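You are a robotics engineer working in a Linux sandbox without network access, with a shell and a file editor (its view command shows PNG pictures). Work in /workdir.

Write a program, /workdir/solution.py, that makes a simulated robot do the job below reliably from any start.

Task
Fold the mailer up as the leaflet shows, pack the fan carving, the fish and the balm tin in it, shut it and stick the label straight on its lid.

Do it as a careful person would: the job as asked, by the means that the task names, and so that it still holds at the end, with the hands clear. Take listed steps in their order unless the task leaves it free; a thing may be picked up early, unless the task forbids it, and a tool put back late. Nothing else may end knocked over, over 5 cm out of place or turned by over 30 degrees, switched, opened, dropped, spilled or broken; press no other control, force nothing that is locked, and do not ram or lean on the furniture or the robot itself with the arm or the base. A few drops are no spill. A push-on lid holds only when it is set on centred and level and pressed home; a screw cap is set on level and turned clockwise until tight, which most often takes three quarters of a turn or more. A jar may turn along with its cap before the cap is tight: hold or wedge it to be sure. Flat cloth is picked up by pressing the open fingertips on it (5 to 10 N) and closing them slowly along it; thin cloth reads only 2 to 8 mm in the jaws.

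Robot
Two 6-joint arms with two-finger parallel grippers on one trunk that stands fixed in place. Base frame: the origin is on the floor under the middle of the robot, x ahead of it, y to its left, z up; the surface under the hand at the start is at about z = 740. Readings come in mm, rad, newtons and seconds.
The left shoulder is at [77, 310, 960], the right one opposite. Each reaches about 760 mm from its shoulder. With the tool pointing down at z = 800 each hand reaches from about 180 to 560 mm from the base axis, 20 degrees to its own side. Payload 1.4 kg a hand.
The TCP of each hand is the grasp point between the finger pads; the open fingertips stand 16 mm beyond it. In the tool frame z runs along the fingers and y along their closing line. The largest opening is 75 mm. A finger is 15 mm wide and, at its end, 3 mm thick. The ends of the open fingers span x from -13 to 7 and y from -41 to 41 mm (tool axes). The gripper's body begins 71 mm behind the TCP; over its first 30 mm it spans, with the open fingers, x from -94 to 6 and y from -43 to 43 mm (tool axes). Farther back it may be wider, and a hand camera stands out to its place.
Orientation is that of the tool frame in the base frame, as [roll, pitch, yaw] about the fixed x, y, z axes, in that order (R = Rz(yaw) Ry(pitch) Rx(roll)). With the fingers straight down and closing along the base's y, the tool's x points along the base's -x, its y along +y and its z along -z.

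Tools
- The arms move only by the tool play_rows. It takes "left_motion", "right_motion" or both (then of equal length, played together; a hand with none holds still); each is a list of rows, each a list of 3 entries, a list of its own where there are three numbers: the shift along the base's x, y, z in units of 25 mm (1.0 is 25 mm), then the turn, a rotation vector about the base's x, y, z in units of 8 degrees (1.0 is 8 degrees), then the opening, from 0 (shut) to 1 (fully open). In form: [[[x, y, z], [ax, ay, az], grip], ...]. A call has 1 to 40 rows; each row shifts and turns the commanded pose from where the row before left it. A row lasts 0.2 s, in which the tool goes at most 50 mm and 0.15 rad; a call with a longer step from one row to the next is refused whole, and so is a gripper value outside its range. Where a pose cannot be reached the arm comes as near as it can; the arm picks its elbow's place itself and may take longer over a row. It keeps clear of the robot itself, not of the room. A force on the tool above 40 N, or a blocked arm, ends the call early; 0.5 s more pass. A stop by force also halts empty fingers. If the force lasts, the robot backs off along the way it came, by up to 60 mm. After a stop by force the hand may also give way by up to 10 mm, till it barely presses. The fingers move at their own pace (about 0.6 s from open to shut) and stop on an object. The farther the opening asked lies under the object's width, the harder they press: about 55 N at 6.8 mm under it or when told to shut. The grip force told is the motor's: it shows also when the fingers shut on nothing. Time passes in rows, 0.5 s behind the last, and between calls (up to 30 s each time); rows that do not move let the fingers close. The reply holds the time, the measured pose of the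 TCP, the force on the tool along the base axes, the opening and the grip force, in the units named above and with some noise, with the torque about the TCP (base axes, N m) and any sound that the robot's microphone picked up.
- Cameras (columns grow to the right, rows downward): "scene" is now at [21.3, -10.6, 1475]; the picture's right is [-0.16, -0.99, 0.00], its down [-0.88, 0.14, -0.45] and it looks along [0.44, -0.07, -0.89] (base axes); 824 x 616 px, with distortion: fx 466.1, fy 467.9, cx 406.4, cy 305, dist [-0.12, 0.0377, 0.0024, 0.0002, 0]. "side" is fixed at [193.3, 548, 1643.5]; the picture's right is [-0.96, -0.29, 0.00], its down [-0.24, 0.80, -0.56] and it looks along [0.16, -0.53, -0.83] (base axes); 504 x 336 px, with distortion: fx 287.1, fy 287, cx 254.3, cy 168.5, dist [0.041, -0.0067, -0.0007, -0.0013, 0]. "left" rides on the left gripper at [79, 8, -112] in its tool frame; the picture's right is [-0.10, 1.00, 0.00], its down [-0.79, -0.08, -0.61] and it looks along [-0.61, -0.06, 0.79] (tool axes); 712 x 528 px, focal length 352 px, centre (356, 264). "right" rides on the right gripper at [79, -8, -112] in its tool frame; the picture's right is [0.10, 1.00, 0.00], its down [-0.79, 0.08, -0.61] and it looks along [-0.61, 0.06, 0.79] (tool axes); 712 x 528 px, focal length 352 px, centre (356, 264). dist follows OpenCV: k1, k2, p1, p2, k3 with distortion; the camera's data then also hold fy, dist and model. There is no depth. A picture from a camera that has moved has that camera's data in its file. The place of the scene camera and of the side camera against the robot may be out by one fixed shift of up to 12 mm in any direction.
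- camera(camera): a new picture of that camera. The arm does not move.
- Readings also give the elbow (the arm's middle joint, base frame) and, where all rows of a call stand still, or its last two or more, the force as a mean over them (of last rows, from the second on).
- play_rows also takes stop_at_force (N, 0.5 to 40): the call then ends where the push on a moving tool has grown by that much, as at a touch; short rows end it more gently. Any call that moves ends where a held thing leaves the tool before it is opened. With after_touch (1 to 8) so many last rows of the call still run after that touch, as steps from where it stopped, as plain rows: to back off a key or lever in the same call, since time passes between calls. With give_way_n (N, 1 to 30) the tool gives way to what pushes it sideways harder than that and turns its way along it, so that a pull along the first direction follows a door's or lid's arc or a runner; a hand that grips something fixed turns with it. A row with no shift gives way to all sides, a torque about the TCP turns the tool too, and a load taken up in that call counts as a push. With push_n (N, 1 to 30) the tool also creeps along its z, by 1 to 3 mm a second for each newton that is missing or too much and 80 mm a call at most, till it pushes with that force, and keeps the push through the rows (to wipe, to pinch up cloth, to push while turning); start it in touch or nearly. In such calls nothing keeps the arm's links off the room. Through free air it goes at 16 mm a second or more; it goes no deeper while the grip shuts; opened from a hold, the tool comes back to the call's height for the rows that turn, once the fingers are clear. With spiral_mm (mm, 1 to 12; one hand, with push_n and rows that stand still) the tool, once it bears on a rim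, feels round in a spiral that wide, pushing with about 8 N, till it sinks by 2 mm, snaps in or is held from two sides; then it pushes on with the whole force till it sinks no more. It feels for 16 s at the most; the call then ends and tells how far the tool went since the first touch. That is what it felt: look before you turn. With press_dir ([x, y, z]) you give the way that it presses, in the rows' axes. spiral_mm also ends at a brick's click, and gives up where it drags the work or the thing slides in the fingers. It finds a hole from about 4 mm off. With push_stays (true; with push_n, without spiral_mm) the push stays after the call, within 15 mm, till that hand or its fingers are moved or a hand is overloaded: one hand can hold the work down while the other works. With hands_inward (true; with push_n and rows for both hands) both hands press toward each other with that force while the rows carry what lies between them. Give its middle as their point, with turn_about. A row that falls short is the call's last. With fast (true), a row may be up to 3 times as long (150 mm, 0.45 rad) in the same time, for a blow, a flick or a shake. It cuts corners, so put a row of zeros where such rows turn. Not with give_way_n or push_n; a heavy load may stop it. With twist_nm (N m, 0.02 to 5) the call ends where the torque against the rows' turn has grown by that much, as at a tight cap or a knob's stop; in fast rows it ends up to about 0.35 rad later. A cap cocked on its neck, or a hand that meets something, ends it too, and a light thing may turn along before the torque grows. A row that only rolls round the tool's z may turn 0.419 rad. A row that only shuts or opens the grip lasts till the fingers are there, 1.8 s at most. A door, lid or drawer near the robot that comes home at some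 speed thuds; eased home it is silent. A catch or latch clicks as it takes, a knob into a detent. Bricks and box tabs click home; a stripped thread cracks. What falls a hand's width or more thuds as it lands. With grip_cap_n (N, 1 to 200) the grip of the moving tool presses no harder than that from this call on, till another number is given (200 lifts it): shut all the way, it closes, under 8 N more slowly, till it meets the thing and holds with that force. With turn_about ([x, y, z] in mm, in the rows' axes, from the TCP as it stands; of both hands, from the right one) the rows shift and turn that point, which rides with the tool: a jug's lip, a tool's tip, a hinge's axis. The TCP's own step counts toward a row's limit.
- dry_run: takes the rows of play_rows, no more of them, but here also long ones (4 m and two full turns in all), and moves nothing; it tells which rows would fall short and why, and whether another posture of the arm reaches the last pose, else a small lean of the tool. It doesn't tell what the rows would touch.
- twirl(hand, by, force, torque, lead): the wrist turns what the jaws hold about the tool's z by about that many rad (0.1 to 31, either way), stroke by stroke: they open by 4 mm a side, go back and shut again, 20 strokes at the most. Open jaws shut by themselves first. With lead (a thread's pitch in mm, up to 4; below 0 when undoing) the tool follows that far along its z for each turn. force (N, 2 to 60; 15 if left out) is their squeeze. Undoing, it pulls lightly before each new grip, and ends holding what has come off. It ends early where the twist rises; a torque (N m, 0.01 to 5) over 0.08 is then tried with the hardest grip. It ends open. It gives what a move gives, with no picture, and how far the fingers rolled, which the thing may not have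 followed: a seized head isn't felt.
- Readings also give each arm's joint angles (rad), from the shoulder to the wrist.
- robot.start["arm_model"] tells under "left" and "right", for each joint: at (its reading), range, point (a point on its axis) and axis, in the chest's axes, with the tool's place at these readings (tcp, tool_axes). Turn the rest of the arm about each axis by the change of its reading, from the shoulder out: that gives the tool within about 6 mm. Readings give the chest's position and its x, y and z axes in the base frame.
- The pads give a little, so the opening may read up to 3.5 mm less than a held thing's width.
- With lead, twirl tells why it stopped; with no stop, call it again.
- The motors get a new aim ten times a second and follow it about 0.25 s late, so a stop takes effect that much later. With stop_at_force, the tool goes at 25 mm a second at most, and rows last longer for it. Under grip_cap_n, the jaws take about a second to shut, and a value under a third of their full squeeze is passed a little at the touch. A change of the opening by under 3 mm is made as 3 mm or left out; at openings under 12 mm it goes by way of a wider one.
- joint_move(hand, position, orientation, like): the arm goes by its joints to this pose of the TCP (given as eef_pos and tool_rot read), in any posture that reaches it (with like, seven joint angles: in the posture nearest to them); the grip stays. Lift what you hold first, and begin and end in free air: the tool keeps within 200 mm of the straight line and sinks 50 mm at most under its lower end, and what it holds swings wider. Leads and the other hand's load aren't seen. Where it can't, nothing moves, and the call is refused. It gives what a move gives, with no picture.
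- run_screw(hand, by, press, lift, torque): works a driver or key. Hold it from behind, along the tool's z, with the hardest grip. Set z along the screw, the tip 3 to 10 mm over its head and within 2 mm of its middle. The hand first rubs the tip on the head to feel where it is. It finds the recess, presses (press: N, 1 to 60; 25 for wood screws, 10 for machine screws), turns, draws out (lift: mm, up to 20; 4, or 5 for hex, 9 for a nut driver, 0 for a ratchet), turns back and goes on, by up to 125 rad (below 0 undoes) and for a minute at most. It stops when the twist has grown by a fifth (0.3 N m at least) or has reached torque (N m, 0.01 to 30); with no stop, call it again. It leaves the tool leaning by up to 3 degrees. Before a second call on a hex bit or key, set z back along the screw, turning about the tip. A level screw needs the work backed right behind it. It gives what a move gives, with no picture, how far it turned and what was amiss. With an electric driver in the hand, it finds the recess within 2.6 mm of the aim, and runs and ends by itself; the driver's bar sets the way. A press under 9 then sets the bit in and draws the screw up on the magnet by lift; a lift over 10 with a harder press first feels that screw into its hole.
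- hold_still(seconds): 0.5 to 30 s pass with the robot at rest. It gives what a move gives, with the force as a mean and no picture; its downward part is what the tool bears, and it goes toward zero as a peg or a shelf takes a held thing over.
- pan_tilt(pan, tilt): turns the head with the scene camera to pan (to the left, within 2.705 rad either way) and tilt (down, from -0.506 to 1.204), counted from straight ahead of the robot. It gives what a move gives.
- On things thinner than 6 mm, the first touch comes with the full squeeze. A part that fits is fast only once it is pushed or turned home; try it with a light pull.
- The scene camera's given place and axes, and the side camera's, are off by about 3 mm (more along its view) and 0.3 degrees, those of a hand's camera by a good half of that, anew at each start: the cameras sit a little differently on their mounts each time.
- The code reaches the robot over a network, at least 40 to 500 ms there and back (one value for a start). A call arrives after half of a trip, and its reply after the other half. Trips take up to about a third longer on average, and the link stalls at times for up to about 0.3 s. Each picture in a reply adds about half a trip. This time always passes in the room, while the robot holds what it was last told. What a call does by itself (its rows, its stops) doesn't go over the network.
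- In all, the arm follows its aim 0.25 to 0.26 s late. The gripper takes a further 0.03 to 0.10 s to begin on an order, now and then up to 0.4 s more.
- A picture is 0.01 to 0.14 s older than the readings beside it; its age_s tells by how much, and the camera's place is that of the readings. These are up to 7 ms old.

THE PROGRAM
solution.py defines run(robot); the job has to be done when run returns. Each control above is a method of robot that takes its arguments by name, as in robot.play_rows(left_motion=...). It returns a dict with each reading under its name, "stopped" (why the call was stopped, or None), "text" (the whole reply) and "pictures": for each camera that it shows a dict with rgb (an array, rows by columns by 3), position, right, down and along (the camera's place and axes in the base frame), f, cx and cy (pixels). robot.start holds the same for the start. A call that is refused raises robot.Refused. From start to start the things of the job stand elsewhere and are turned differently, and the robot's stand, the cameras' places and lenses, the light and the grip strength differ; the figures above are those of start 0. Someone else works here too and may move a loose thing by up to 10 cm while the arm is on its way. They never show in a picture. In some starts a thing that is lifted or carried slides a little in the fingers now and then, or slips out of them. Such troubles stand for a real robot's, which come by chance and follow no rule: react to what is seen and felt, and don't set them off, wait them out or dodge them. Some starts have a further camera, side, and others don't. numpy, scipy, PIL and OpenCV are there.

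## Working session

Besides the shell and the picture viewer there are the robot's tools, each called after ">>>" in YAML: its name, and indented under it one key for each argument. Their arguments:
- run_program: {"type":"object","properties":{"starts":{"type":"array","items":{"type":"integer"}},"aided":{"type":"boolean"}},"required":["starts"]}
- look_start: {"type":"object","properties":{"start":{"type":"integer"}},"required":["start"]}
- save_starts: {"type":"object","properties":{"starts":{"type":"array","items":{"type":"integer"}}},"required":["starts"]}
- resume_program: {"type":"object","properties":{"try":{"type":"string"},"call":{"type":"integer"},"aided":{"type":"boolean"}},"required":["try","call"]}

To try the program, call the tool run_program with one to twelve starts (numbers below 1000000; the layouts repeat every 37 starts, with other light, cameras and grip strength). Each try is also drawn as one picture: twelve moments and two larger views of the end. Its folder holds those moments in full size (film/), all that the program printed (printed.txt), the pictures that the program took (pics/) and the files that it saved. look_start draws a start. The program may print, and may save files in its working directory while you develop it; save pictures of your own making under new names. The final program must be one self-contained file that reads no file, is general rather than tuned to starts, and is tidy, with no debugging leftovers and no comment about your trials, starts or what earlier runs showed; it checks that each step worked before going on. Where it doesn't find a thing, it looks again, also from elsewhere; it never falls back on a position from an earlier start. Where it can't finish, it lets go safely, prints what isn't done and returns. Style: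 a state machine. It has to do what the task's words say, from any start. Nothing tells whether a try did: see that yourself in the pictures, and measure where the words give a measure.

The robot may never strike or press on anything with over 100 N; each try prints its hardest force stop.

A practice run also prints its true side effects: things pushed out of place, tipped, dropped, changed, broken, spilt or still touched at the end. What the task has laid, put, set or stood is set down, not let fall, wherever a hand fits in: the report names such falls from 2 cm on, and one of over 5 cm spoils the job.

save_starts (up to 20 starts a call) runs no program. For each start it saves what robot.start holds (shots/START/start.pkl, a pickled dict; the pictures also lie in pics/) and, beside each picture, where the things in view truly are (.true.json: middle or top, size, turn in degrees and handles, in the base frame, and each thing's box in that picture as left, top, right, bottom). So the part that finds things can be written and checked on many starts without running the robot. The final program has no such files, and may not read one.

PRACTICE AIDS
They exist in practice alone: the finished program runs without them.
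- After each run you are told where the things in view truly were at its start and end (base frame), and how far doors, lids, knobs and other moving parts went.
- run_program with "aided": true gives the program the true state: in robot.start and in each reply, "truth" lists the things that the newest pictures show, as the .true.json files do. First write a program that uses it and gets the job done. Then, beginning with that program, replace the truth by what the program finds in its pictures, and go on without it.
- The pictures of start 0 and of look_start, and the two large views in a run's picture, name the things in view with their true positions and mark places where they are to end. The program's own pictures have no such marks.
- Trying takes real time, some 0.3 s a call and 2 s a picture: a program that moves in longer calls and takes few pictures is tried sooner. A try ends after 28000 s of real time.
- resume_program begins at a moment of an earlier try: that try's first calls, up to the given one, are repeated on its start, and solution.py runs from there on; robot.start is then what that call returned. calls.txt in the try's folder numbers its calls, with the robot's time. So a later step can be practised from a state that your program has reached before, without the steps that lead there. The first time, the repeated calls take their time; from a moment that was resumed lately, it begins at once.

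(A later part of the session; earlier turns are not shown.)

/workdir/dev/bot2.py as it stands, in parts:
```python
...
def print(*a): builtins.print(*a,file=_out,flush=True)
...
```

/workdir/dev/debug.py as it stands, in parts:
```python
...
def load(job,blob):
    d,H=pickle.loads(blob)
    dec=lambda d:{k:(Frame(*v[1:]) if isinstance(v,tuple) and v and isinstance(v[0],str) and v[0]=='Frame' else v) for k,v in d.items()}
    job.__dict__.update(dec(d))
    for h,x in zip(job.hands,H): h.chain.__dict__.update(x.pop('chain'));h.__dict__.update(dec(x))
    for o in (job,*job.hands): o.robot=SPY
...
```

```bash
cd /workdir; cat src/c_flat.py src/d_box.py src/h_job.py
```

```text
# ---------------------------------------------------------------- the flat blank

OUTLINE = [(322, 0), (322, 63), (319.3, 73), (312, 80.3), (302, 83), (255, 83), (255, 88),
           (247.3, 88), (225, 150.8), (187.5, 150.8), (165, 135), (149, 118), (140.3, 103),
           (137, 88.5), (133, 95), (129.5, 129.5), (116, 152.5), (63, 152.5), (63, 173), (59, 173),
           (56.5, 250), (-56.5, 250), (-59, 173), (-63, 173), (-63, 152.5), (-116, 152.5),
           (-129.5, 129.5), (-132, 96), (-134.5, 96), (-134.5, 12)]
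CREASES = [((61.5, 0), (61.5, 92)), ((-61.5, 0), (-61.5, 92)), ((134.6, 0), (134.6, 84)),
           ((254.4, 0), (254.4, 80)), ((-15, 98.2), (15, 98.2)), ((68, 95), (128, 95)),
           ((-68, 95), (-128, 95)), ((142, 87.3), (244, 87.3))]


def blank_marks(spacing=12):
    """Points on the blank's outline and creases, their normals, and which are creases."""
    marks = []
    for crease, lines in enumerate((zip(OUTLINE, OUTLINE[1:]), CREASES)):
        for start, end in np.array(list(lines), float):
            along = unit(end - start)
            count = int(np.linalg.norm(end - start) / spacing + 0.3)
            for index in range(count):
                u, v = start + (end - start) * (index + 0.5) / count
                if not (v > 249 and 16 < abs(u) < 49):
                    marks += [(u, v * side, CARD, along[1], -along[0] * side, 0, crease)
                              for side in (1, -1)]
    marks = np.array(marks)
    return marks[:, :3], marks[:, 3:6], marks[:, 6] > 0


MARKS, NORMALS, IS_CREASE = blank_marks()


def search_blank(view, near, reach, swing, cell=2.0, blur=1.2):
    """The frame, within reach and swing of another, where the blank's outline fits best."""
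    rim, span = int(350 / cell), int(reach / cell)
    plan = cv2.GaussianBlur(view.plan(view.shade, near, (rim + span) * cell, cell, CARD), (0, 0), blur)
    slope = np.nan_to_num(np.stack(np.gradient(plan)))
    slope /= np.hypot(*slope) + 0.02
    best = -np.inf, None
    for yaw in np.arange(-swing, swing + 0.1, 1.0):
        axes = turn([0, 0, yaw])
        cells = np.rint(MARKS[~IS_CREASE] @ axes.T / cell).astype(int) + rim
        score = np.zeros((2 * span + 1,) * 2, np.float32)
        for (row, column, _), (du, dv, _) in zip(cells, (NORMALS[~IS_CREASE] @ axes.T).tolist()):
            patch = slope[:, row:row + 2 * span + 1, column:column + 2 * span + 1]
            score += du * patch[0] + dv * patch[1]
        if score.max() > best[0]:
            row, column = np.unravel_index(score.argmax(), score.shape)
            best = score.max(), near.moved((row - span) * cell, (column - span) * cell, yaw)
    return best[1]


def match_marks(view, frame, reach):
    """Marks of the blank found within reach: their places, their pixels, their normals there."""
    points, normals = frame.world(MARKS), NORMALS @ frame.axes.T
    alongs = np.cross([0, 0, 1], normals)
    sight = view.place - points
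    rim_seen = np.maximum((sight * normals).sum(1) / sight[:, 2] * CARD, 0)
    window, across = np.arange(-6, 6.1, 0.5), np.arange(-reach - 6, reach + 6.1, 0.5)
    strips = (points[:, None, None] + across[:, None, None] * normals[:, None, None]
              + np.linspace(-5, 5, 9)[:, None] * alongs[:, None, None])
    profiles = view.read(view.shade, strips).mean(2)
    pixels = view.project(points)
    crossing = unit(view.project(points + alongs) - pixels)[:, ::-1] * [1, -1]
    scale = np.abs(((view.project(points + normals) - pixels) * crossing).sum(1))
    usable = np.isfinite(profiles).all(1) & (sight @ view.axes[:, 2] < -20) & (scale > 0.33)
    found, shifts = [], []
    for index in np.flatnonzero(usable):
        blur = 1.27 / scale[index]
        if IS_CREASE[index]:
            model = -0.12 * np.exp(-window**2 / (8 + blur**2))
        else:
            model = 0.5 * erf((window - rim_seen[index]) / blur) - 0.4 * erf(window / blur)
        model -= model.mean()
        cuts = np.lib.stride_tricks.sliding_window_view(profiles[index], len(window))
        cuts = cuts - cuts.mean(1, keepdims=True)
        fit = cuts @ unit(model) / np.sqrt((cuts**2).sum(1) + 0.1 * model @ model)
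        top = fit.argmax()
        if fit[top] > 0.55 and 0 < top < len(fit) - 1:
            before, peak, after = fit[top - 1:top + 2]
            found.append(index)
            shifts.append((top + 0.5 * (before - after) / (before - 2 * peak + after)) / 2 - reach)
    seen = points[found] + normals[found] * np.array(shifts)[:, None]
    return points[found], view.project(seen), crossing[found]


def mark_errors(view, matches):
    points, pixels, crossing = matches
    return ((view.project(points) - pixels) * crossing).sum(1)


def settle_view(view, frame, reaches, looseness):
    """Move a view's camera until it sees the blank at the frame; give the marks that agree."""
    place, axes, change = view.place, view.axes, np.zeros(6)

    def errors(change, matches):
        shift, spin = np.split(change * looseness, 2)
        view.place = frame.origin + shift + turn([0, 0, spin[2]]) @ (place - frame.origin)
        view.axes = turn(spin) @ axes
        return np.r_[mark_errors(view, matches), change * 0.5]

    for reach in reaches:
        matches = match_marks(view, frame, reach)
        for loss, scale in ('soft_l1', 0.5), ('cauchy', reach / 6):
            change = least_squares(errors, change, loss=loss, f_scale=scale, args=(matches,)).x
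        agree = np.abs(errors(change, matches)[:-6]) < 1
    return [part[agree] for part in matches]


def carry_view(view, seen, true):
    """Move a view's camera along the table so that what it saw at one frame lies at another."""
    view.place, view.axes = true.world(seen.local(view.place)), true.axes @ seen.axes.T @ view.axes


def hide_shut_fingers(view, side):
    outline = np.array([(354, 203), (375, 245), (455, 345), (460, 385), (522, 385), (522, 528),
                        (150, 528), (150, 398), (240, 398), (255, 325), (335, 245)])
    outline = (outline - (356, 264)) * (-side, 1) * view.lens[0, 0] / 352 + view.lens[:2, 2]
    mask = cv2.fillPoly(np.zeros(view.shade.shape, np.uint8), [outline.astype(np.int32)], 1)
    view.shade[cv2.dilate(mask, np.ones((17, 17))) > 0] = np.nan


def fit_arm(hand, sightings):
    """Set the arm's joint offsets and base shift so that its camera's sightings agree."""
    chain = hand.chain

    def errors(values):
        chain.offsets, chain.shift = values[:6], values[6:]
        misses = [values / [3, 3, 3, 5, 5, 6, 15, 15, 10]]
        for view, place, axes in sightings:
            hand.place_view(view)
            ahead = [0, 0, 170]
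            misses += [view.place + view.axes @ ahead - place - axes @ ahead,
                       3 * turn_of(view.axes @ axes.T)]
        return np.concatenate(misses)

    result = least_squares(errors, np.r_[chain.offsets, chain.shift], loss='soft_l1')
    return np.linalg.norm(errors(result.x)[9:].reshape(-1, 6), axis=1)



# ---------------------------------------------------------------- the mailer with its folds

def make_panels():
    """Each panel's parent, the way from its hinge to its free edge, the hinge's distance, its outline."""
    def both(half):
        return half + [(u, -v) for u, v in half[::-1]]

    panels = {
        'floor': (None, (1, 0), 0, both([(-61.5, 98.2), (61.5, 98.2)])),
        'front': ('floor', (-1, 0), 61.5, both([(-61.5, 95), (-134.5, 95)])),
        'back': ('floor', (1, 0), 61.5, both([(61.5, 95), (134.6, 95)])),
        'lid': ('back', (1, 0), 134.6, both([(134.6, 87.3), (254.4, 87.3)])),
        'tuck': ('lid', (1, 0), 254.4, both([(254.4, 83), (302, 83), (316, 77), (322, 63)]))}
    ear = [(64.5, 95), (64.5, 152.5), (116, 152.5), (129.5, 129.5), (132, 95)]
    wing = [(137, 87.3), (140.3, 103), (149, 118), (165, 135), (187.5, 150.8), (225, 150.8), (247.3, 87.3)]
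    for hand, side in ('left ', 1), ('right ', -1):
        for name, parent, outline in (
                ('front ear', 'front', [(-u, v) for u, v in ear]), ('back ear', 'back', ear), ('wing', 'lid', wing),
                ('outer', 'floor', [(-63, 98.2), (-63, 171.3), (63, 171.3), (63, 98.2)]),
                ('top', hand + 'outer', [(-59, 171.3), (-59, 178.2), (59, 178.2), (59, 171.3)]),
                ('inner', hand + 'top', [(-59, 178.2), (-56.5, 250), (56.5, 250), (59, 178.2)])):
            panels[hand + name] = parent, (0, side), outline[0][1], [(u, v * side) for u, v in outline]
    return panels


PANELS = make_panels()


def fold(frame, angles):
    """Each panel's axes and origin when the mailer lies at a frame, folded by these angles."""
    poses = {None: (frame.axes, frame.origin + [0, 0, CARD / 2])}
    for name, (parent, (du, dv), distance, _) in PANELS.items():
        axes, origin = poses[parent]
        hinge, bent = np.array([du, dv, 0]) * distance, axes @ turn(np.array([dv, -du, 0]) * angles.get(name, 0))
        poses[name] = bent, origin + (axes - bent) @ hinge
    return poses

# ---------------------------------------------------------------- the job

SURVEY = [dict(u=10, w=60, z=130, heading=20, pitch=-10), dict(u=20, w=110, z=110, heading=85),
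          dict(u=10, w=70, z=70, heading=100, roll=-20), dict(u=30, w=120, z=80, heading=65, pitch=20),
          dict(u=20, w=110, z=90, heading=40, roll=25), dict(u=10, w=90, z=80, roll=35),
          dict(u=30, w=50, z=70, pitch=15), dict(u=10, w=0, z=70, heading=-30, roll=-10, pitch=-15)]


class Job:
    """The states of the job. Each does one step, checks it, and names the state that follows."""

    def __init__(self, robot):
        self.robot = robot
        self.left, self.right = self.hands = [Hand(robot, name, robot.start) for name in ('left', 'right')]
        self.left.other, self.right.other = self.right, self.left
        self.box = None
        self.scene_pose = None

    def scene(self):
        view = View(self.robot.camera(camera='scene')['pictures']['scene'])
        if self.scene_pose:
            view.place, view.axes = self.scene_pose
        return view

    def park(self):
        for hand in self.hands:
            hand.park()

    def find_blank(self):
        """Find the blank, and take the scene camera's sight of it as the measure of all places."""
        self.park()
        for pan, tilt in (-0.1, 1.08), (-0.4, 1.0), (0.3, 1.0):
            self.robot.pan_tilt(pan=pan, tilt=tilt)
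            view = self.scene()
            self.box = search_blank(view, Frame(350, 400 * pan), 240, 60, cell=3.0)
            place = view.place
            if len(settle_view(view, self.box, (8, 4, 3), [30, 30, 8, 0.3, 0.3, 5])[0]) > 110:
                self.scene_pose = view.place, view.axes
                return
        raise Failed('the blank is not in sight')

    def locate_blank(self):
        view = self.scene()
        rough = search_blank(view, self.box, 130, 40, cell=3.0)
        if len(settle_view(view, rough, (8, 4, 3), [30, 30, 0, 0, 0, 5])[0]) < 80:
            raise Failed('the blank is not in sight')
        place, axes = self.scene_pose
        back = axes @ view.axes.T
        self.box = Frame(*(place + back @ (rough.origin - view.place))[:2], rough.yaw + turn_of(back)[2])

    def survey(self, hand):
        """Learn an arm's errors from its camera's pictures of the blank."""
        sightings, before = [], self.box
        square = Frame(np.clip(self.box.x, 310, 380), self.box.y)
        for stance in SURVEY:
            hand.fly(square, **stance)
            view = hand.look()
            hide_shut_fingers(view, hand.side)
            carry_view(view, search_blank(view, self.box, 60, 12, blur=2), self.box)
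            if len(settle_view(view, self.box, (15, 8, 4, 3), [30, 30, 30, 8, 8, 8])[0]) > 40:
                sightings.append((view, view.place, view.axes))
                misses = fit_arm(hand, sightings)
        hand.fly(square, u=0, w=100, z=160)
        hand.park()
        self.locate_blank()
        note('survey', len(sightings), misses, hand.chain.offsets, hand.chain.shift, self.box.origin - before.origin)
        if len(sightings) < 5 or np.sort(misses)[4] > 5 or np.linalg.norm(self.box.origin - before.origin) > 2:
            raise Failed(f'the {hand.name} arm is not calibrated')
```

```bash
cd /workdir; cat src/f_moves.py src/g_lid.py; cat dev/p1.py
```

```text
# ---------------------------------------------------------------- folding moves

HALF_DEPTH = 61.5
WALL = 73.0
EAR_HINGE, EAR = 95.0, 57.5
SIDE_HINGE, SIDE_EDGE, ROLL_HINGE = 98.2, 250.0, 175.0
NO_PUSH = (0, 0, 0)


def press_down(hand, force=22, against=(0, 0), height=CARD):
    """Set the fingertips on what lies under them and leave them pressing."""
    hand.sweep([dict(z=height + 9), dict(z=height - 1, speed=4), dict(push=(0, 0, 3 - force)),
                dict(push=(*against, 3 - force))])


def feel_table(hand):
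    """Lower the working point on the table, and give the height at which it touches."""
    hand.sweep([dict(z=7), dict(z=0, speed=3), dict(push=(0, 0, -6))])
    return hand.where()[2]


def on_arc(key, hinge, angle, radius, height=CARD / 2, force=0.0, lead=0.0, **rest):
    """The stance on a flap that is folded up by an angle, pushing toward its hinge and leading round it."""
    away, up = np.sign(hinge) * np.array([key == 'u', key == 'w', 0]), np.array([0, 0, 1])
    push = -(force * cos(angle) + lead * sin(angle)) * away + (lead * cos(angle) - force * sin(angle)) * up
    return {key: hinge + np.sign(hinge) * radius * cos(angle), 'z': height + radius * sin(angle), 'push': push, **rest}


def lift_by_edge(hand, hinge, length, angle, force=14):
    """Raise a flat flap by the friction of a fingertip against its edge, and let it spring back."""
    hand.go(w=hinge + length + 6, z=14, push=NO_PUSH)
    table = feel_table(hand)
    show(hand, 'table %.1f' % table)
    hand.sweep([dict(w=hinge + length + 6 * (1 - share), z=table, push=(0, -force * share, -down))
                for share, down in ((0.2, 4), (0.4, 5), (0.6, 5), (0.8, 6), (1, 6), (1, 7), (1, 7), (1, 4))]
               + [on_arc('w', hinge, a, length, table + 1.5 * (a > 0), force)
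                  for a in np.r_[0, 2, 5, np.linspace(10, angle, 9)]])
    show(hand, 'lifted')
    hand.sweep([on_arc('w', hinge, angle - 6, length + 12, table)], speed=8)
    show(hand, 'released')
    return table


def start_side(hand, box):
    """Bend a side's inner wall up so far that a finger gets under it."""
    hand.fly(box, u=0, w=250, z=90, roll=4, gap=70, finger=OUTER)
    lift_by_edge(hand, ROLL_HINGE, SIDE_EDGE - ROLL_HINGE, 85)


def crease_ear(hand, box, u):
    """Fold an ear over on its flat wall, so far that it springs back to upright."""
    hand.fly(box, u=u, w=160, z=80, roll=4, pitch=-14 * (u < 0), gap=60, finger=OUTER)
    table = lift_by_edge(hand, EAR_HINGE, EAR, 68)
    hand.sweep([dict(w=160, z=50, roll=15, gap=30), dict(w=158, z=table + 4, roll=22),
                dict(w=140, z=table + 6, speed=8), dict(w=128, z=16, speed=8), dict(w=112, z=28, speed=8),
                dict(w=95, z=38, speed=8)])
    show(hand, 'ear90')
    hand.sweep([on_arc('w', EAR_HINGE, a, 41, roll=25, gap=20) for a in (115, 140, 156, 168)], speed=10)
    show(hand, 'ear165')
    hand.sweep([on_arc('w', EAR_HINGE, a, 44) for a in (130, 100, 75)] + [dict(z=90, w=130, roll=10)], speed=16)


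def on_back_ear(wall, pitch, up=37, out=30, floor=0):
    """The stance on a back ear, so far up its wall and out from it; wall and floor slope by these angles."""
    height = 2 * HALF_DEPTH * sin(floor) + up * sin(wall) + out * cos(wall)
    return dict(u=HALF_DEPTH * (2 * cos(floor) - 1) + up * cos(wall) - out * sin(wall),
                z=height + CARD / 2 - FINGERTIP_HALF_WIDTH * abs(sin(pitch)), pitch=pitch)


def grip_back_ear(hand, box, wall, pitch):
    hand.fly(box, w=EAR_HINGE + 3, gap=40, **on_back_ear(wall, pitch, up=60, out=90))
    hand.sweep([dict(speed=16, **on_back_ear(wall, pitch)), dict(w=EAR_HINGE)])
    hand.go(gap=0)
    show(hand, 'ear gripped')


def turn_back_wall(hand, start, end):
    """Take the back wall, by its gripped ear, from one pair of wall and floor slopes to another."""
    lean = hand.stance['pitch'] - start[0]
    hand.sweep([on_back_ear(wall, wall + lean, floor=floor) for wall, floor in np.linspace(start, end, 12)], settle=1)
    show(hand, 'wall turned')


def leave_back_ear(hand, wall):
    hand.go(gap=35, push=NO_PUSH)
    hand.go(**on_back_ear(wall, max(wall - 40, 0), up=70, out=75))


def raise_front_wall(hand, rest):
    """Take the front wall's raised edge on a pad, push the wall upright and pinch it."""
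    depth = WALL * sin(rest) - 13

    def by_edge(angle):
        return on_arc('u', -HALF_DEPTH, angle, WALL, CARD / 2 - depth + np.interp(angle, (rest, 60), (0, 4)),
                      3 * cos(angle), (angle - rest) / 15, gap=np.interp(angle, (40, 85), (74, 20)), roll=0)

    hand.sweep([dict(u=-138, gap=74, finger=INNER, speed=25), dict(z=22, speed=14)]
               + [by_edge(a) for a in np.linspace(rest, 90, 9)], speed=8)
    show(hand, 'front90')
    hand.sweep([dict(u=-HALF_DEPTH + 2, finger=MIDDLE, gap=12), dict(z=40, roll=-1, push=NO_PUSH)], speed=8)
    hand.go(gap=0)
    show(hand, 'front pinched')


def on_inner_wall(outer, bend, radius=45, off=3, **rest):
    """The stance on a side's inner wall when the outer wall slopes and the inner is bent by these angles."""
    slopes = np.array([outer, outer + bend / 2, outer + bend, outer + bend - 90])
    lengths = np.array([WALL, 6.9, radius, off])
    return dict(w=SIDE_HINGE + lengths @ cos(slopes), z=CARD / 2 + lengths @ sin(slopes), **rest)


def lift_side(hand, box):
    """Pinch a side's bent inner wall and draw the outer wall up by it, so that it stays half raised."""
    hand.fly(box, u=-15, w=275, z=110, roll=35, pitch=12, gap=50)
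    hand.sweep([dict(w=222, z=34), on_inner_wall(0, 55, 52, 0, gap=14), dict(gap=0)], speed=16)
    show(hand, 'pinched')
    hand.sweep([on_inner_wall(outer, 90 - roll - outer, 52, 0, roll=roll, pitch=12 + outer / 5)
                for outer, roll in np.linspace((10, 29), (78, -12), 8)], speed=16)
    show(hand, 'lifted')
    hand.go(gap=40)
    hand.sweep([dict(w=125, z=165), dict(w=200, z=150, roll=30, gap=0)])
    show(hand, 'let go')


def roll_side(hand, u=5, pitch=42):
    """Lead a half raised side over the ears and take it between the fingers."""
    hand.sweep([dict(w=195, z=92, u=u, pitch=pitch, finger=INNER, speed=20), on_inner_wall(37, 38, 42), on_inner_wall(55, 50), on_inner_wall(75, 62),
                on_inner_wall(90, 70), on_inner_wall(87, 84, 52, roll=5), dict(gap=74)], speed=12)
    show(hand, 'over')
    arc = [on_inner_wall(89, bend, 52, roll=3) for bend in (100, 112, 125, 140, 155)]
    hand.sweep([dict(stance, gap=outside - stance['w']) for stance, outside in zip(arc, (116, 116, 114, 106, 102))],
               speed=8)
    show(hand, 'straddled')


def lock_side(hand):
    """Squeeze a straddled side shut, then press its tabs home with the palm. Tells whether they clicked."""
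    hand.clicks = 0
    hand.sweep([dict(finger=MIDDLE, w=101 - gap / 2, gap=gap, roll=0, z=25) for gap in (28, 22)])
    for _ in range(4):
        hand.go(w=EAR_HINGE, gap=0, settle=3)
        show(hand, 'squeezed')
        if hand.gap < 9.8:
            break
        hand.go(gap=hand.gap + 4)
    hand.sweep([dict(gap=0)], settle=2, grip_cap_n=2)
    hand.sweep([dict(z=18, push=(0, 0, -force)) for force in (0, 5, 10, 15, 20)], settle=4)
    show(hand, 'pressed')
    hand.sweep([dict(gap=24)], settle=3, grip_cap_n=200)
    show(hand, 'opened')
    hand.go(z=40, push=NO_PUSH)
    return hand.clicks > 0


def drag(hands, box, goal):
    """Slide the flat blank to a goal under the fingertips of both hands."""
    for hand in hands:
        hand.fly(box, u=0, w=135, z=45, gap=30)
        hand.sweep([dict(z=12), dict(z=2, speed=3), dict(push=(0, 0, -4))])
        hand.chain.tip[2] += hand.where()[2] - CARD + 0.7
        spot = hand.mirror * [0, 135, 0]
        hand.go(z=CARD, push=(0, 0, -7))
        hand.stance['push'] = unit(goal.world(spot) - box.world(spot)) @ goal.axes * hand.mirror * 5 - [0, 0, 7]
    hands[0].carry(goal, both=True)
    for hand in hands:
        u, w, _ = hand.where()
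        hand.sweep([dict(u=u, w=w, push=(0, 0, -2)), dict(z=10, push=NO_PUSH), dict(z=60)])


# ---------------------------------------------------------------- moves for the lid

LID, TUCK, WING_HINGE = 119.8, 67.6, 87.3
RIM = WALL + CARD / 2


def hold_side(hand, box):
    """Take a locked side between the fingers and hold the box down by it."""
    hand.fly(box, u=-25, w=EAR_HINGE, z=115, pitch=18, gap=34)
    hand.go(z=42, speed=16)
    hand.go(gap=0)
    hand.go(push=(0, 0, -10))
    show(hand, 'holding')


def leave_side(hand):
    hand.go(gap=26, push=NO_PUSH)
    hand.sweep([dict(z=100, u=-35), dict(z=125, u=-50, w=190)])


def fold_wing(hand, box, back):
    """Sweep a wing round with one finger till it lies on the upright lid, and squeeze the two."""
    def on_wing(angle, radius=42):
        u = back - radius * sin(angle) + np.interp(angle, (0, 90), (8, 1.5)) * cos(angle)
        behind = back + np.interp(angle, (0, 90, 140), (14, 12, 2))
        return dict(u=u, w=WING_HINGE + radius * cos(angle) + 1.5 * sin(angle), gap=behind - u)

    hand.fly(box, u=0, w=210, z=150, heading=90, pitch=73, finger=INNER, gap=6)
    hand.sweep([dict(u=back + 25, w=175, z=128), dict(w=WING_HINGE + 42)])
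    for angles in (0, 25, 50), (70, 90), (110, 130), (150, 165):
        hand.sweep([on_wing(angle) for angle in angles], speed=10)
        show(hand, 'wing %d' % angles[-1])
    hand.go(u=back - 1, finger=MIDDLE, gap=0, settle=3)
    show(hand, 'wing squeezed')


def leave_wing(hand):
    hand.sweep([dict(u=hand.stance['u'] - 18, gap=50), dict(w=85, u=hand.stance['u'] - 28, gap=74), dict(w=130), dict(w=190, z=170)], speed=14)
    show(hand, 'wing left')


def on_lid(lid, radius):
    """The place (u, z) on the lid's outer face, so far from its hinge, when it is shut by an angle."""
    return np.array([HALF_DEPTH, RIM]) + radius * np.array([-sin(lid), cos(lid)]) + CARD / 2 * np.array([cos(lid), sin(lid)])


def on_tuck(lid, tuck, radius):
    """The place (u, z) on the tuck flap's outer face, so far from its hinge."""
    return on_lid(lid, LID) - on_lid(lid, 0) + on_lid(lid + tuck, radius)


def at(place, **rest):
    return dict(u=place[0], z=place[1], **rest)


def astride(lid, tuck, down_lid=45, down_tuck=45, **rest):
    """The stance with the inner fingertip on the tuck flap and the outer one on the lid."""
    front = on_tuck(lid, tuck, down_tuck)
    du, dz = on_lid(lid, LID - down_lid) - front
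    return at(front, finger=INNER, gap=np.hypot(du, dz), roll=-np.degrees(np.arctan2(dz, du)), **rest)


def start_tuck(hand, box):
    """Pinch the upright tuck flap, bend it forward, and press it on down with the upper finger."""
    hand.fly(box, u=40, w=170, z=280, heading=90, pitch=50, gap=50)
    hand.sweep([dict(u=HALF_DEPTH + 2, w=110, z=280), dict(w=15, z=RIM + LID + 38, pitch=42)], speed=20)
    hand.go(gap=0)
    show(hand, 'tuck pinched')
    hand.sweep([at(on_tuck(0, angle, 40), roll=-angle, push=(0, 0, -10)) for angle in range(0, 71, 10)])
    show(hand, 'tuck bent')
    hand.sweep([dict(finger=OUTER, gap=40, push=(0, 0, -6))] + [at(on_tuck(0, angle, 40), roll=-60) for angle in (85, 100, 116)], speed=6, settle=10)
    show(hand, 'tuck pressed')
    hand.sweep([at(on_tuck(0, 85, 40)), at(on_tuck(0, 55, 42)), at(on_tuck(0, 55, 90), w=40)], speed=12)
    show(hand, 'tuck left')


def fold_tuck(hand):
    hand.sweep([at(on_tuck(0, 30, 80), finger=INNER, gap=12, w=20, roll=-40), at(on_tuck(0, 35, 56), w=5, roll=0, gap=40)], speed=16)
    for angles in (55, 70), (90, 100), (110,):
        arc = [on_tuck(0, angle, 50) for angle in angles]
        hand.sweep([at(place, gap=HALF_DEPTH + 5 - place[0], push=(0, 0, -5)) for place in arc], speed=8)
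        show(hand, 'tuck %d' % angles[-1])


def shut_lid(hand):
    for lids in (0, 15), (30, 42), (52, 58):
        hand.sweep([astride(lid, 114, np.interp(lid, (0, 35, 66), (20, 40, 40)), 48, push=(0, 0, np.interp(lid, (15, 42), (-8, -4))))
                    for lid in lids], speed=8)
        show(hand, 'lid %d' % lids[-1])
    for lid, gap, roll in (62, 54, -15), (70, 66, 0), (80, 70, 5), (90, 70, 5):
        hand.sweep([at(on_lid(lid, LID - 40), finger=OUTER, gap=gap, roll=roll)], speed=8)
        show(hand, 'lid %d' % lid)
    for force in 10, 15, 20:
        hand.go(push=(0, 0, -force), settle=2)
        show(hand, 'pressed')


def hold_lid(hand, box):
    """Pinch the upright lid across the hinge of a flat wing, and hold the box down by it."""
    hand.fly(box, u=20, w=210, z=165, heading=90, pitch=70, gap=50)
    hand.sweep([dict(u=HALF_DEPTH + 2, w=175), dict(w=70, z=150)], speed=20)
    hand.go(gap=0)
    hand.go(push=(0, 0, -8))
    show(hand, 'lid held')
def surveyed(job,L,R):
    job.find_blank();t=raw_true();job.dbg=[(f.x,f.y,f.yaw) for f in (t,job.box)];set_world(job)
    for H in job.hands: job.survey(H)
def dragged(job,L,R):
    goal=Frame(303,np.clip(job.box.y,-130,0),0)
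    for k in range(4):
        b=true_box(job)
        if k and abs(b.yaw)<5 and np.linalg.norm(b.origin-goal.origin)<15: break
        drag(job.hands,b,goal);err(job,goal);note(L.chain.tip,R.chain.tip)
def ears(job,L,R):
    for H,W in ((L,R),(R,L)):
        b=true_box(job);W.fly(b,u=0,w=200,z=110)
        H.fly(b,u=45,w=48,z=90,heading=85,pitch=30,gap=74);press_down(H,20,(0,-4))
        start_side(W,true_box(job));err(job,b)
        crease_ear(W,true_box(job),88);show(W,'ear done');err(job,b)
        W.go(w=160);H.sweep([dict(push=NO_PUSH),dict(z=20),dict(u=-10)]);press_down(H,20,(0,-4))
        crease_ear(W,true_box(job),-84);show(W,'ear done');err(job,b)
        H.sweep([dict(push=NO_PUSH),dict(z=90),dict(w=120)])
    R.go(w=180,z=130,heading=20,pitch=0);snap()
def relay(job,L,R):
    b=true_box(job)
    grip_back_ear(L,b,0,6)
    turn_back_wall(L,(0,0),(20,2))
    L.carry(Frame(345,b.y+10,0))
    turn_back_wall(L,(20,2),(42,1))
    grip_back_ear(R,true_box(job),41,3);leave_back_ear(L,40);L.go(w=170,u=0,z=150,pitch=10)
    R.carry(Frame(374,b.y+15,0))
def pinched(job,L,R):
    L.fly(true_box(job),u=-102,w=60,z=100,heading=90,pitch=16,gap=30);press_down(L,12)
    turn_back_wall(R,(41,1),(88,68));turn_back_wall(R,(88,68),(58,30))
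    L.sweep([dict(push=NO_PUSH),dict(z=55)])
    turn_back_wall(R,(58,30),(45,0))
    R.go(push=(-2,0,-8))
    L.frame=true_box(job)
    raise_front_wall(L,28)
def pinned(job,L,R):
    R.frame=true_box(job);R.go(push=NO_PUSH)
    turn_back_wall(R,(45,0),(90,0))
    R.go(push=(-3,0,-8));show(R,'pin')
    L.go(gap=40);L.sweep([dict(z=110),dict(w=150,z=130,gap=0)]);show(R)
def lifted(job,L,R): lift_side(L,true_box(job));snap()
def straddled(job,L,R): L.frame=true_box(job);roll_side(L)
def locked(job,L,R):
    for g in (28,22,16,11,0):
        L.sweep([dict(finger=MIDDLE,w=min(101-g/2,95),gap=g,roll=0,z=26)]);show(L,g);allang();note(L.reply['left_finger_force'])
    save(job,'squeezed')
    L.go(gap=30,push=NO_PUSH);show(L)
def experiment(job): pipeline(job,[surveyed,dragged,ears,relay,pinched,pinned,lifted,straddled,locked])
```

```bash
cd /workdir; cat dev/debug.py; cat dev/x7.py; cat dev/off.py
```

```text
# ======== development harness
import pickle, os, time, traceback, glob
np.set_printoptions(precision=1, suppress=True, linewidth=220)
_out=open('out.txt','w')
def note(*a): print(*[round(x,1) if isinstance(x,(float,np.floating)) else x for x in a],file=_out,flush=True)
SHORT={'front wall':'F','back wall':'B','lid':'L','outer wall':'o','wall top':'t','inner wall':'i','front ear':'fe','back ear':'be','lid wing':'w','tuck flap':'T'}
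def short(n):
    n=n[7:]
    for s in('left ','right '):
        if n.startswith(s): return s[0].upper()+SHORT.get(n[len(s):],n[len(s):])
    return SHORT.get(n,n)
class Spy:
    def __init__(s,r,n=0): s._r=r; s.n=n; s.start=r.start; s.Refused=r.Refused; s.T={}; s.now={}; s.clock=0; s.see(r.start); s.log=[]
    def see(s,rep):
        s.now={t['name']:t for t in rep.get('truth') or []}; s.T.update(s.now); s.clock=rep.get('clock',s.clock)
    def __getattr__(s,k):
        f=getattr(s._r,k)
        def g(**kw):
            s.n+=1; rep=f(**kw); s.see(rep)
            if rep.get('stopped'): note('  STOP',s.n,rep['stopped'])
            snd={x:rep[x] for x in rep if 'sound' in x or 'heard' in x}
            if snd: note('  SOUND',s.n,snd)
            elif any(w in rep['text'] for w in ('click','thud','crack')): note('  TEXT',s.n,[l for l in rep['text'].split('\n') if any(w in l for w in ('click','thud','crack'))])
            if k=='camera':
                c=kw['camera'];p=rep['pictures'][c];cv2.imwrite(f'c{s.n:03d}_{c}.png',p['rgb'][:,:,::-1]);rep=dict(rep,cam=dict({x:v for x,v in p.items() if x!='rgb'},name=c))
            if k!='dry_run': s.log.append((s.n,k,{x:v for x,v in rep.items() if x!='pictures'}))
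            return rep
        return g
HIDE=[]
def angles(T): return ' '.join(f"{short(n)}={t['now']:.0f}" for n,t in sorted(T.items()) if 'now' in t and abs(t['now'])>0.5 and short(n) not in HIDE)
def hide_sides(): HIDE.extend(a+b for a in 'LR' for b in ('o','t','i','fe','be'))
def show(hand,tag=''):
    m=SPY.T.get('mailer',{})
    note(SPY.n,tag,hand.name[0],'t%.0f'%SPY.clock,'at',hand.where(),'miss',hand.miss(),'F',hand.force,'p%.0f'%np.degrees(np.arctan2(*(hand.chain.true_tcp(hand.joints)[1][[0,2],2]*[1,-1]))),'gap',hand.gap,'|',m.get('centre'),m.get('yaw'),m.get('tilt'),angles(SPY.now))
def snap(c='scene'):
    SPY.camera(camera=c); note(SPY.n,'pic',c,angles(SPY.now))
PIV={'mailer':(0,0),'mailer right outer wall':(0,-98.3),'mailer left outer wall':(0,98.3),'mailer back wall':(61.5,0),'mailer front wall':(-61.5,0)}
def raw_true():
    T=SPY.now
    A=np.array([complex(*v) for n,v in PIV.items() if n in T]);B=np.array([complex(*T[n].get('pivot',T[n]['centre'])[:2]) for n in PIV if n in T])
    r=((B-B.mean())*np.conj(A-A.mean())).sum()+3000*np.exp(1j*np.radians(T['mailer']['yaw']+90));r/=abs(r);c=B.mean()-r*A.mean()
    return Frame(c.real,c.imag,np.degrees(np.angle(r)))
def true_box(job):
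    t=raw_true();a,b=[Frame(*f) for f in job.dbg]
    return Frame(*b.world(a.local(t.origin))[:2],t.yaw-a.yaw+b.yaw)
def save(job,tag):
    for o in (job,*job.hands): o.robot=None
    d=dict(job.__dict__);H=[{k:v for k,v in dict(h.__dict__,chain=h.chain.__dict__).items() if k!='other'} for h in job.hands]
    for k in('left','right','hands'):d.pop(k)
    enc=lambda d:{k:(('Frame',v.x,v.y,v.yaw) if isinstance(v,Frame) else v) for k,v in d.items()}
    pickle.dump((enc(d),[enc(h) for h in H]),open(f'state_{SPY.n}.pkl','wb'));note('== saved',SPY.n,tag,'t%.0f'%SPY.clock)
    for o in (job,*job.hands): o.robot=SPY
def load(job,blob):
    d,H=pickle.loads(blob)
    dec=lambda d:{k:(Frame(*v[1:]) if isinstance(v,tuple) and v and isinstance(v[0],str) and v[0]=='Frame' else v) for k,v in d.items()}
    job.__dict__.update(dec(d))
    for h,x in zip(job.hands,H): h.chain.__dict__.update(x.pop('chain'));h.__dict__.update(dec(x))
    for o in (job,*job.hands): o.robot=SPY
from scipy.spatial import cKDTree
def _hexa(a,b,n):
    (x0,x1,y0,y1,z0),(X0,X1,Y0,Y1,z1)=a,b
    g=np.stack(np.meshgrid(*[np.linspace(0,1,k) for k in n],indexing='ij'),-1).reshape(-1,3);g=g[((g==0)|(g==1)).any(1)];i,j,k=g.T
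    return np.c_[(x0+(x1-x0)*i)*(1-k)+(X0+(X1-X0)*i)*k,(y0+(y1-y0)*j)*(1-k)+(Y0+(Y1-Y0)*j)*k,z0+(z1-z0)*k]
_FING=_hexa((-9.5,5.5,0,3,16),(-90,5.5,0,22,-58),(12,2,16));_FING=np.r_[_FING,_hexa((-90,5.5,0,22,-58),(-90,5.5,0,22,-71),(10,3,2))]
_BODY=np.r_[_hexa((-94,6,-43,43,-71),(-94,6,-43,43,-88),(10,9,2)),[(-44+33*cos(a),33*sin(a),z) for a in range(0,360,30) for z in range(-90,-170,-15)]]
_BALL=unit(np.random.default_rng(0).normal(size=(60,3)))
def cloud(h,joints,gap):
    tcp,ax=h.chain.true_tcp(joints);f=_FING+[0,gap/2,0]
    cam=np.r_[_BALL[:30]*16+[79,8*h.side,-112],np.linspace([0,0,-112],[79,8*h.side,-112],8)]
    P,S=h.chain.links(joints+h.chain.offsets)[:2];P=P+h.chain.shift
    parts=dict(finger=np.r_[f,f*[1,-1,1]]@ax.T+tcp,body=_BODY@ax.T+tcp,cam=cam@ax.T+tcp,block=np.r_[_BALL*36+P[4]+S[4]*58,_BALL*30+P[4]*.6+P[3]*.4+S[4]*40],wrist=np.r_[_BALL*40+P[4],_BALL*42+P[3],_BALL*35+P[3]*.75+P[2]*.25])
    return np.concatenate(list(parts.values())),np.repeat(list(parts),[len(v) for v in parts.values()])
WORLD={}
def box_dist(P,fr,lo,hi):
    q=fr.local(P);d=np.maximum(lo-q,q-hi);return np.where(d.max(1)>0,np.linalg.norm(np.maximum(d,0),axis=1),d.max(1))
LONG={'front wall':'front','back wall':'back','outer wall':'outer','wall top':'top','inner wall':'inner','lid wing':'wing','tuck flap':'tuck','lid flap':'tuck'}
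def true_angles(T=None):
    A={}
    for n,t in (T or SPY.T).items():
        if 'now' in t:
            n=n[7:]
            for a,b in LONG.items(): n=n.replace(a,b)
            A[n]=t['now']
    return A
def _fill(o):
    o=np.array(o,np.float32);g=np.stack(np.meshgrid(*[np.linspace(a,b,int((b-a)/5)+2) for a,b in zip(o.min(0),o.max(0))]),-1).reshape(-1,2)
    g=np.r_[g[[cv2.pointPolygonTest(o,tuple(map(float,p)),True)>-0.1 for p in g]],o];return np.c_[g,g[:,0]*0]
_PAN={n:_fill(p[3]) for n,p in PANELS.items() if n!='floor'}
def card_cloud():
    ps=fold(true_box(JOB),true_angles());return np.concatenate([p@ps[n][0].T+ps[n][1] for n,p in _PAN.items()]),np.repeat(list(_PAN),[len(p) for p in _PAN.values()])
_play=Hand.play
def play(h,steps,other=(),**o):
    Q,qn=cloud(h.other,h.other.joints,h.other.gap);tree=cKDTree(Q);best={}
    if WORLD and 'mailer' in SPY.now: C,cn=card_cloud();ct=cKDTree(C)
    else: ct=None
    for k,(j,g,_) in enumerate(steps):
        P,pn=cloud(h,j,g);d,i=tree.query(P,distance_upper_bound=40);m=d.argmin()
        c={'hand':(d[m],k,pn[m],qn[min(i[m],len(qn)-1)])}
        for n,b in WORLD.items(): d=box_dist(P,*b);c[n]=(d.min(),k,pn[d.argmin()])
        d=np.where(pn!='finger',P[:,2]-TABLE,99);c['table']=(d.min(),k,pn[d.argmin()])
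        if ct: far=np.linalg.norm(P-P[np.r_[0,len(_FING)]].mean(0),axis=1)>np.hypot(62,g/2);d,i=ct.query(P[far],distance_upper_bound=20);m=d.argmin();c['card']=(d[m]+7,k,pn[far][m],cn[min(i[m],len(cn)-1)])
        for n,v in c.items(): best[n]=min(best.get(n,v),v)
    for n,v in best.items():
        if v[0]<(7.9 if n=="card" else 12) and not(other and n=='hand'): note('  NEAR',SPY.n+2,h.name,n,'%.0f'%v[0],'step %d/%d'%(v[1],len(steps)),*v[2:])
    _play(h,steps,other,**o)
Hand.play=play
def set_world(job):
    a,b=[Frame(*f) for f in job.dbg];T=job.__dict__.setdefault('things',THINGS)
    fr=lambda n:Frame(*b.world(a.local(T[n]['centre']))[:2],T[n]['yaw']+90)
    if 'label' in T: WORLD['feeder']=fr('label'),np.array([-20,-59,0]),np.array([100,59,75]);WORLD['label']=fr('label'),np.array([-45,-30,72]),np.array([45,30,76])
    if 'fish' in T: WORLD['tray']=fr('fish'),np.array([-125,-65,0]),np.array([125,65,9])
def run(robot):
    global SPY,JOB
    SPY=Spy(robot,RESUME_N)
    if 'left_eef_pos' not in SPY.start: SPY.start=SPY.hold_still(seconds=0.5)
    JOB=job=Job(SPY)
    if RESUME: load(job,RESUME);set_world(job)
    else: job.things=dict(SPY.T)
    try: experiment(job)
    except Exception: note(traceback.format_exc()[-900:]);snap()
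    pickle.dump(SPY.log,open('log.pkl','wb'))
def err(job,b):
    t=true_box(job);note('   box err',b.local(t.origin)[:2],t.yaw-b.yaw)
def level(hand):
    hand.sweep([dict(z=12),dict(z=2,speed=3),dict(push=(0,0,-4))]);show(hand,'touch')
    hand.chain.tip[2]+=hand.where()[2]-CARD+0.7
def ang(n): return next((t['now'] for k,t in SPY.now.items() if 'now' in t and short(k)==n),np.nan)
def allang(): note([(short(n),t['now']) for n,t in SPY.now.items() if 'now' in t])
def pipeline(job,steps):
    names=[f.__name__ for f in steps];done=getattr(job,'done',None)
    for f in steps[names.index(done)+1 if done else 0:]:
        f(job,*job.hands);job.done=f.__name__;save(job,job.done)
def true_thing(job,n):
    a,b=[Frame(*f) for f in job.dbg];t=SPY.T[n];return Frame(*b.world(a.local(t['centre']))[:2],t['yaw']+90)
def thing(n): t=SPY.now.get(n,{});note('   ',n,{k:v for k,v in t.items() if k not in('name','size','box')})
def experiment(job):
    L,R=job.hands;hide_sides();b=R.frame
    L.fly(b,u=20,w=60,z=150,heading=90,pitch=30,gap=8);L.go(w=-20,z=100);press_down(L,14,height=75.5);show(L);thing('label');save(job,'held')
    R.go(finger=INNER,gap=14,settle=3);show(R);thing('label');snap('right')
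    for u,z in ((-38,84),(-46,84),(-54,85),(-64,86),(-75,88)):
        R.go(u=u,z=z,roll=-55,speed=3);show(R);thing('label');snap('right')
    save(job,'x')
import glob
exec(''.join(open(f).read() for f in sorted(glob.glob('/workdir/src/*.py'))))
np.set_printoptions(precision=0,suppress=True,linewidth=200)
import pickle
st=pickle.load(open('/workdir/shots/0/start.pkl','rb'))
L,R=[Hand(None,n,st) for n in ('left','right')]
def tr(h,fr,**s):
    s={**Hand.PLAIN,**s};j=h.joints_at(fr,s)
    axes=(fr.axes@turn([0,0,-h.side*s['heading']])@turn([-h.side*s['roll'],0,0])@turn([0,-s['pitch'],0])@DOWN)
    return round(float(np.linalg.norm(turn_of(h.chain.true_tcp(j)[1]@axes.T)))),j
```

View /workdir/start0/pics/000_scene.png

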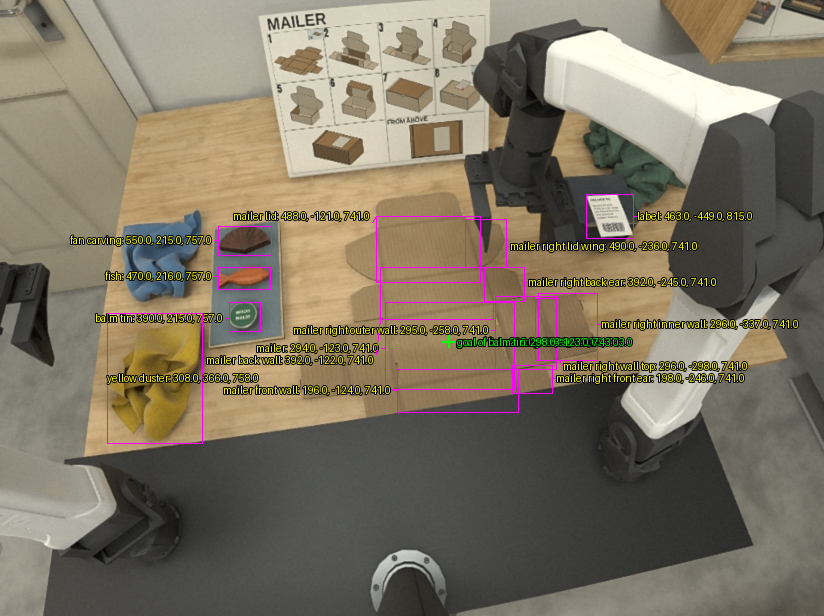

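```bash
cd /workdir; ls pics old | head -50; python3 -c "
import json
t=json.load(open('shots/28/truth.json'))
for k,v in t.items(): print(k,v)
"; cat runs/057_start28/out.txt | tail -30
```

```text
old:
t1.py
t2.py
t3.py
t4.py
t5.py
t6.py
t7.py
t8.py
t9.py

pics:
mailer {'name': 'mailer', 'centre': [341.0, -122.0, 741.0], 'size': [196.0, 123.0, 3.0], 'yaw': -86.0, 'tilt': 0, 'foot_top_z': [740.0, 743.0]}
fan carving {'name': 'fan carving', 'centre': [563.0, 209.0, 757.0], 'size': [97.0, 54.0, 16.0], 'yaw': -92.0, 'tilt': 0, 'foot_top_z': [749.0, 765.0]}
mailer inside {'name': 'mailer inside', 'top': [345.0, -122.0, 743.0], 'size': [152.0, 96.0], 'yaw': -86.0}
fish {'name': 'fish', 'centre': [483.0, 213.0, 757.0], 'size': [92.0, 35.0, 17.0], 'yaw': -92.0, 'tilt': 0, 'foot_top_z': [749.0, 766.0], 'box': [148, 276, 203, 299]}
balm tin {'name': 'balm tin', 'centre': [403.0, 215.0, 757.0], 'size': [49.0, 49.0, 16.0], 'yaw': -92.0, 'tilt': 0, 'foot_top_z': [749.0, 765.0], 'box': [132, 218, 181, 259]}
label {'name': 'label', 'centre': [462.0, -435.0, 815.0], 'size': [60.0, 90.0, 0.0], 'yaw': -90.0, 'tilt': 0, 'foot_top_z': [814.0, 816.0]}
mailer front wall {'name': 'mailer front wall', 'centre': [243.0, -130.0, 741.0], 'moves': 'turns', 'axis': [-0.07, 1.0, 0.0], 'pivot': [279.0, -127.0, 741.0], 'now': 0.0, 'shut_open': [90.0, 0.0]}
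mailer back wall {'name': 'mailer back wall', 'centre': [439.0, -115.0, 741.0], 'moves': 'turns', 'axis': [0.07, -1.0, 0.0], 'pivot': [402.0, -118.0, 741.0], 'now': -0.0, 'shut_open': [90.0, 0.0], 'box': [0, 276, 16, 292]}
mailer right outer wall {'name': 'mailer right outer wall', 'centre': [351.0, -257.0, 741.0], 'moves': 'turns', 'axis': [-1.0, -0.07, 0.0], 'pivot': [348.0, -221.0, 741.0], 'now': 0.0, 'shut_open': [90.0, 0.0]}
mailer left outer wall {'name': 'mailer left outer wall', 'centre': [331.0, 12.0, 741.0], 'moves': 'turns', 'axis': [1.0, 0.07, 0.0], 'pivot': [334.0, -24.0, 741.0], 'now': 0.0, 'shut_open': [90.0, 0.0], 'box': [0, 211, 28, 242]}
yellow duster {'name': 'yellow duster', 'centre': [308.0, 366.0, 758.0], 'corners': [[209.0, 347.0, 744.0], [409.0, 299.0, 741.0], [390.0, 405.0, 753.0], [230.0, 416.0, 741.0]], 'top_z': 802.0, 'own_corners': [[218.0, 404.0, 741.0], [199.0, 359.0, 741.0], [398.0, 365.0, 741.0], [348.0, 435.0, 743.0]], 'lies_open': 0.31, 'box': [186, 11, 336, 236]}
mailer right front ear {'name': 'mailer right front ear', 'centre': [253.0, -252.0, 741.0], 'handles': [[259.0, -273.0, 741.0]], 'moves': 'turns', 'axis': [-1.0, -0.07, 0.0], 'pivot': [249.0, -224.0, 741.0], 'now': -0.0, 'shut_open': [90.0, 0.0]}
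mailer left front ear {'name': 'mailer left front ear', 'centre': [235.0, -7.0, 741.0], 'handles': [[238.0, 15.0, 741.0]], 'moves': 'turns', 'axis': [1.0, 0.07, 0.0], 'pivot': [235.0, -35.0, 741.0], 'now': -0.0, 'shut_open': [90.0, 0.0]}
mailer right back ear {'name': 'mailer right back ear', 'centre': [446.0, -238.0, 741.0], 'handles': [[444.0, -260.0, 741.0]], 'moves': 'turns', 'axis': [-1.0, -0.07, 0.0], 'pivot': [446.0, -210.0, 741.0], 'now': 0.0, 'shut_open': [90.0, 0.0]}
mailer left back ear {'name': 'mailer left back ear', 'centre': [428.0, 7.0, 741.0], 'handles': [[423.0, 28.0, 741.0]], 'moves': 'turns', 'axis': [1.0, 0.07, 0.0], 'pivot': [432.0, -21.0, 741.0], 'now': 0.0, 'shut_open': [90.0, 0.0], 'box': [0, 241, 45, 288]}
mailer right wall top {'name': 'mailer right wall top', 'centre': [354.0, -297.0, 741.0], 'moves': 'turns', 'axis': [-1.0, -0.07, 0.0], 'pivot': [353.0, -293.0, 741.0], 'now': 0.0, 'shut_open': [90.0, 0.0]}
pose [340.7759042805364, -122.4501383809012, 4.241067761393552]
333  l t357 at [-21.4  93.9  38.5] miss [-1.4 -0.1 -1.5] F [ 4.2 -1.4 13.2] p15 gap 8.9 | [355.0, -104.0, 741.0] -88.0 0 Rbe=92 Lfe=90 Li=96 Lo=90 Lt=84 Rfe=88 Rt=1 B=87
{'u': np.float64(31.5), 'w': 95.0, 'z': np.float64(32.48991934794958), 'finger': 0, 'heading': 0, 'roll': 0, 'pitch': np.float64(52.0), 'gap': 0, 'push': (-3, 0, -8)}
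  NEAR 335 right card 8 step 0/1 cam right front ear
337  r t361 at [-12.9 200.8 148.2] miss [ 2.1  0.8 -1.8] F [-3.5  0.8 -0.6] p13 gap 16.3 | [354.0, -104.0, 742.0] -89.0 0 Lfe=90 Li=96 Lo=90 Lt=84 F=86 B=87 Ri=34
338 pic scene Lfe=90 Li=96 Lo=90 Lt=84 F=86 B=87 Ri=34
== saved 338 free t361
  NEAR 342 right label 7 step 5/9 finger
342 pinched r t367 at [-15.8 206.7  45.7] miss [-0.8 -0.4 -1.5] F [ 3.1 -3.1 -0.4] p14 gap 2.2 | [354.0, -104.0, 742.0] -89.0 0 Lfe=90 Li=96 Lo=90 Lt=84 Ri=46 Rt=6 Ro=3 F=86 Rfe=80
344 lifted r t371 at [-18.1 106.  128.9] miss [-3.1  3.4 -1.7] F [-0.6 -3.6 -2.4] p28 gap 2.2 | [351.0, -106.0, 744.0] -91.0 1 Lfe=90 Li=96 Ri=24 Lo=90 Lt=84 Rt=2 F=86 Rfe=88 Ro=77
348 let go r t375 at [-17.  202.2 148.2] miss [-2.   2.2 -1.8] F [-2.8  3.7 -0.6] p30 gap 0.0 | [353.0, -105.0, 742.0] -90.0 1 Lfe=90 Li=96 Lo=90 Lt=84 Ri=35 F=86 Rt=3 B=87
== saved 348 lifted t375
352 over r t383 at [ 7.3 44.6 92.4] miss [ 2.3 -2.2  1.6] F [3.6 3.1 0.3] p43 gap 73.6 | [353.0, -105.0, 742.0] -89.0 0 Lfe=90 Ri=78 Li=96 Lo=90 Lt=84 Rt=12 Ro=83 Rfe=89 Rbe=90
354 straddled r t386 at [ 7.3 68.8 31.6] miss [2.3 1.6 1. ] F [-0.4  0.   5.6] p43 gap 34.4 | [353.0, -105.0, 741.0] -89.0 0 Ri=139 Ro=90 Lfe=90 Li=97 Lo=90 Lt=84 Rfe=90 Rt=11 Rbe=90 F=86
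== saved 354 straddled t386
  STOP 356 stopped in row 4 (right hand): the held thing left the tool; the commanded pose is now the measured one
360 squeezed r t390 at [ 7.7 96.1 26.9] miss [2.7 1.1 1.9] F [ 4.2  1.8 -0.5] p43 gap 8.1 | [353.0, -104.0, 742.0] -89.0 0 Ri=123 Ro=90 Lfe=90 Li=96 Rfe=90 Lo=90 Lt=84 Rt=57 Rbe=90 F=86
364 pressed r t394 at [ 6.4 98.4 18.2] miss [1.4 3.4 0.2] F [-4.1 -1.5 24.7] p43 gap 9.2 | [354.0, -103.0, 741.0] -89.0 0 Ro=90 Ri=105 Lfe=90 Li=96 Lo=90 Lt=84 Rfe=90 Rbe=90 Rt=75 F=86
  SOUND 366 {'heard': 'click, click'}
366 opened r t396 at [ 7.3 91.6 18.8] miss [ 2.3 -3.4  0.8] F [-2.3  2.3 17.5] p43 gap 24.1 | [354.0, -103.0, 741.0] -89.0 0 Ri=99 Ro=90 Lfe=90 Li=96 Lo=90 Lt=84 Rfe=90 Rbe=90 Rt=80 F=87
True
368  r t397 at [ 6.3 91.2 40.9] miss [ 1.3 -3.8  0.9] F [ 0.2 -1.  -3.7] p42 gap 24.4 | [354.0, -103.0, 741.0] -89.0 0 Ri=99 Ro=90 Lfe=90 Rt=80 Li=96 Lo=90 Lt=84 Rfe=90 Rbe=90 F=89
379 pic scene Rt=80 Rfe=90 Ro=90 Ri=99 Rbe=90
== saved 379 x t410
```

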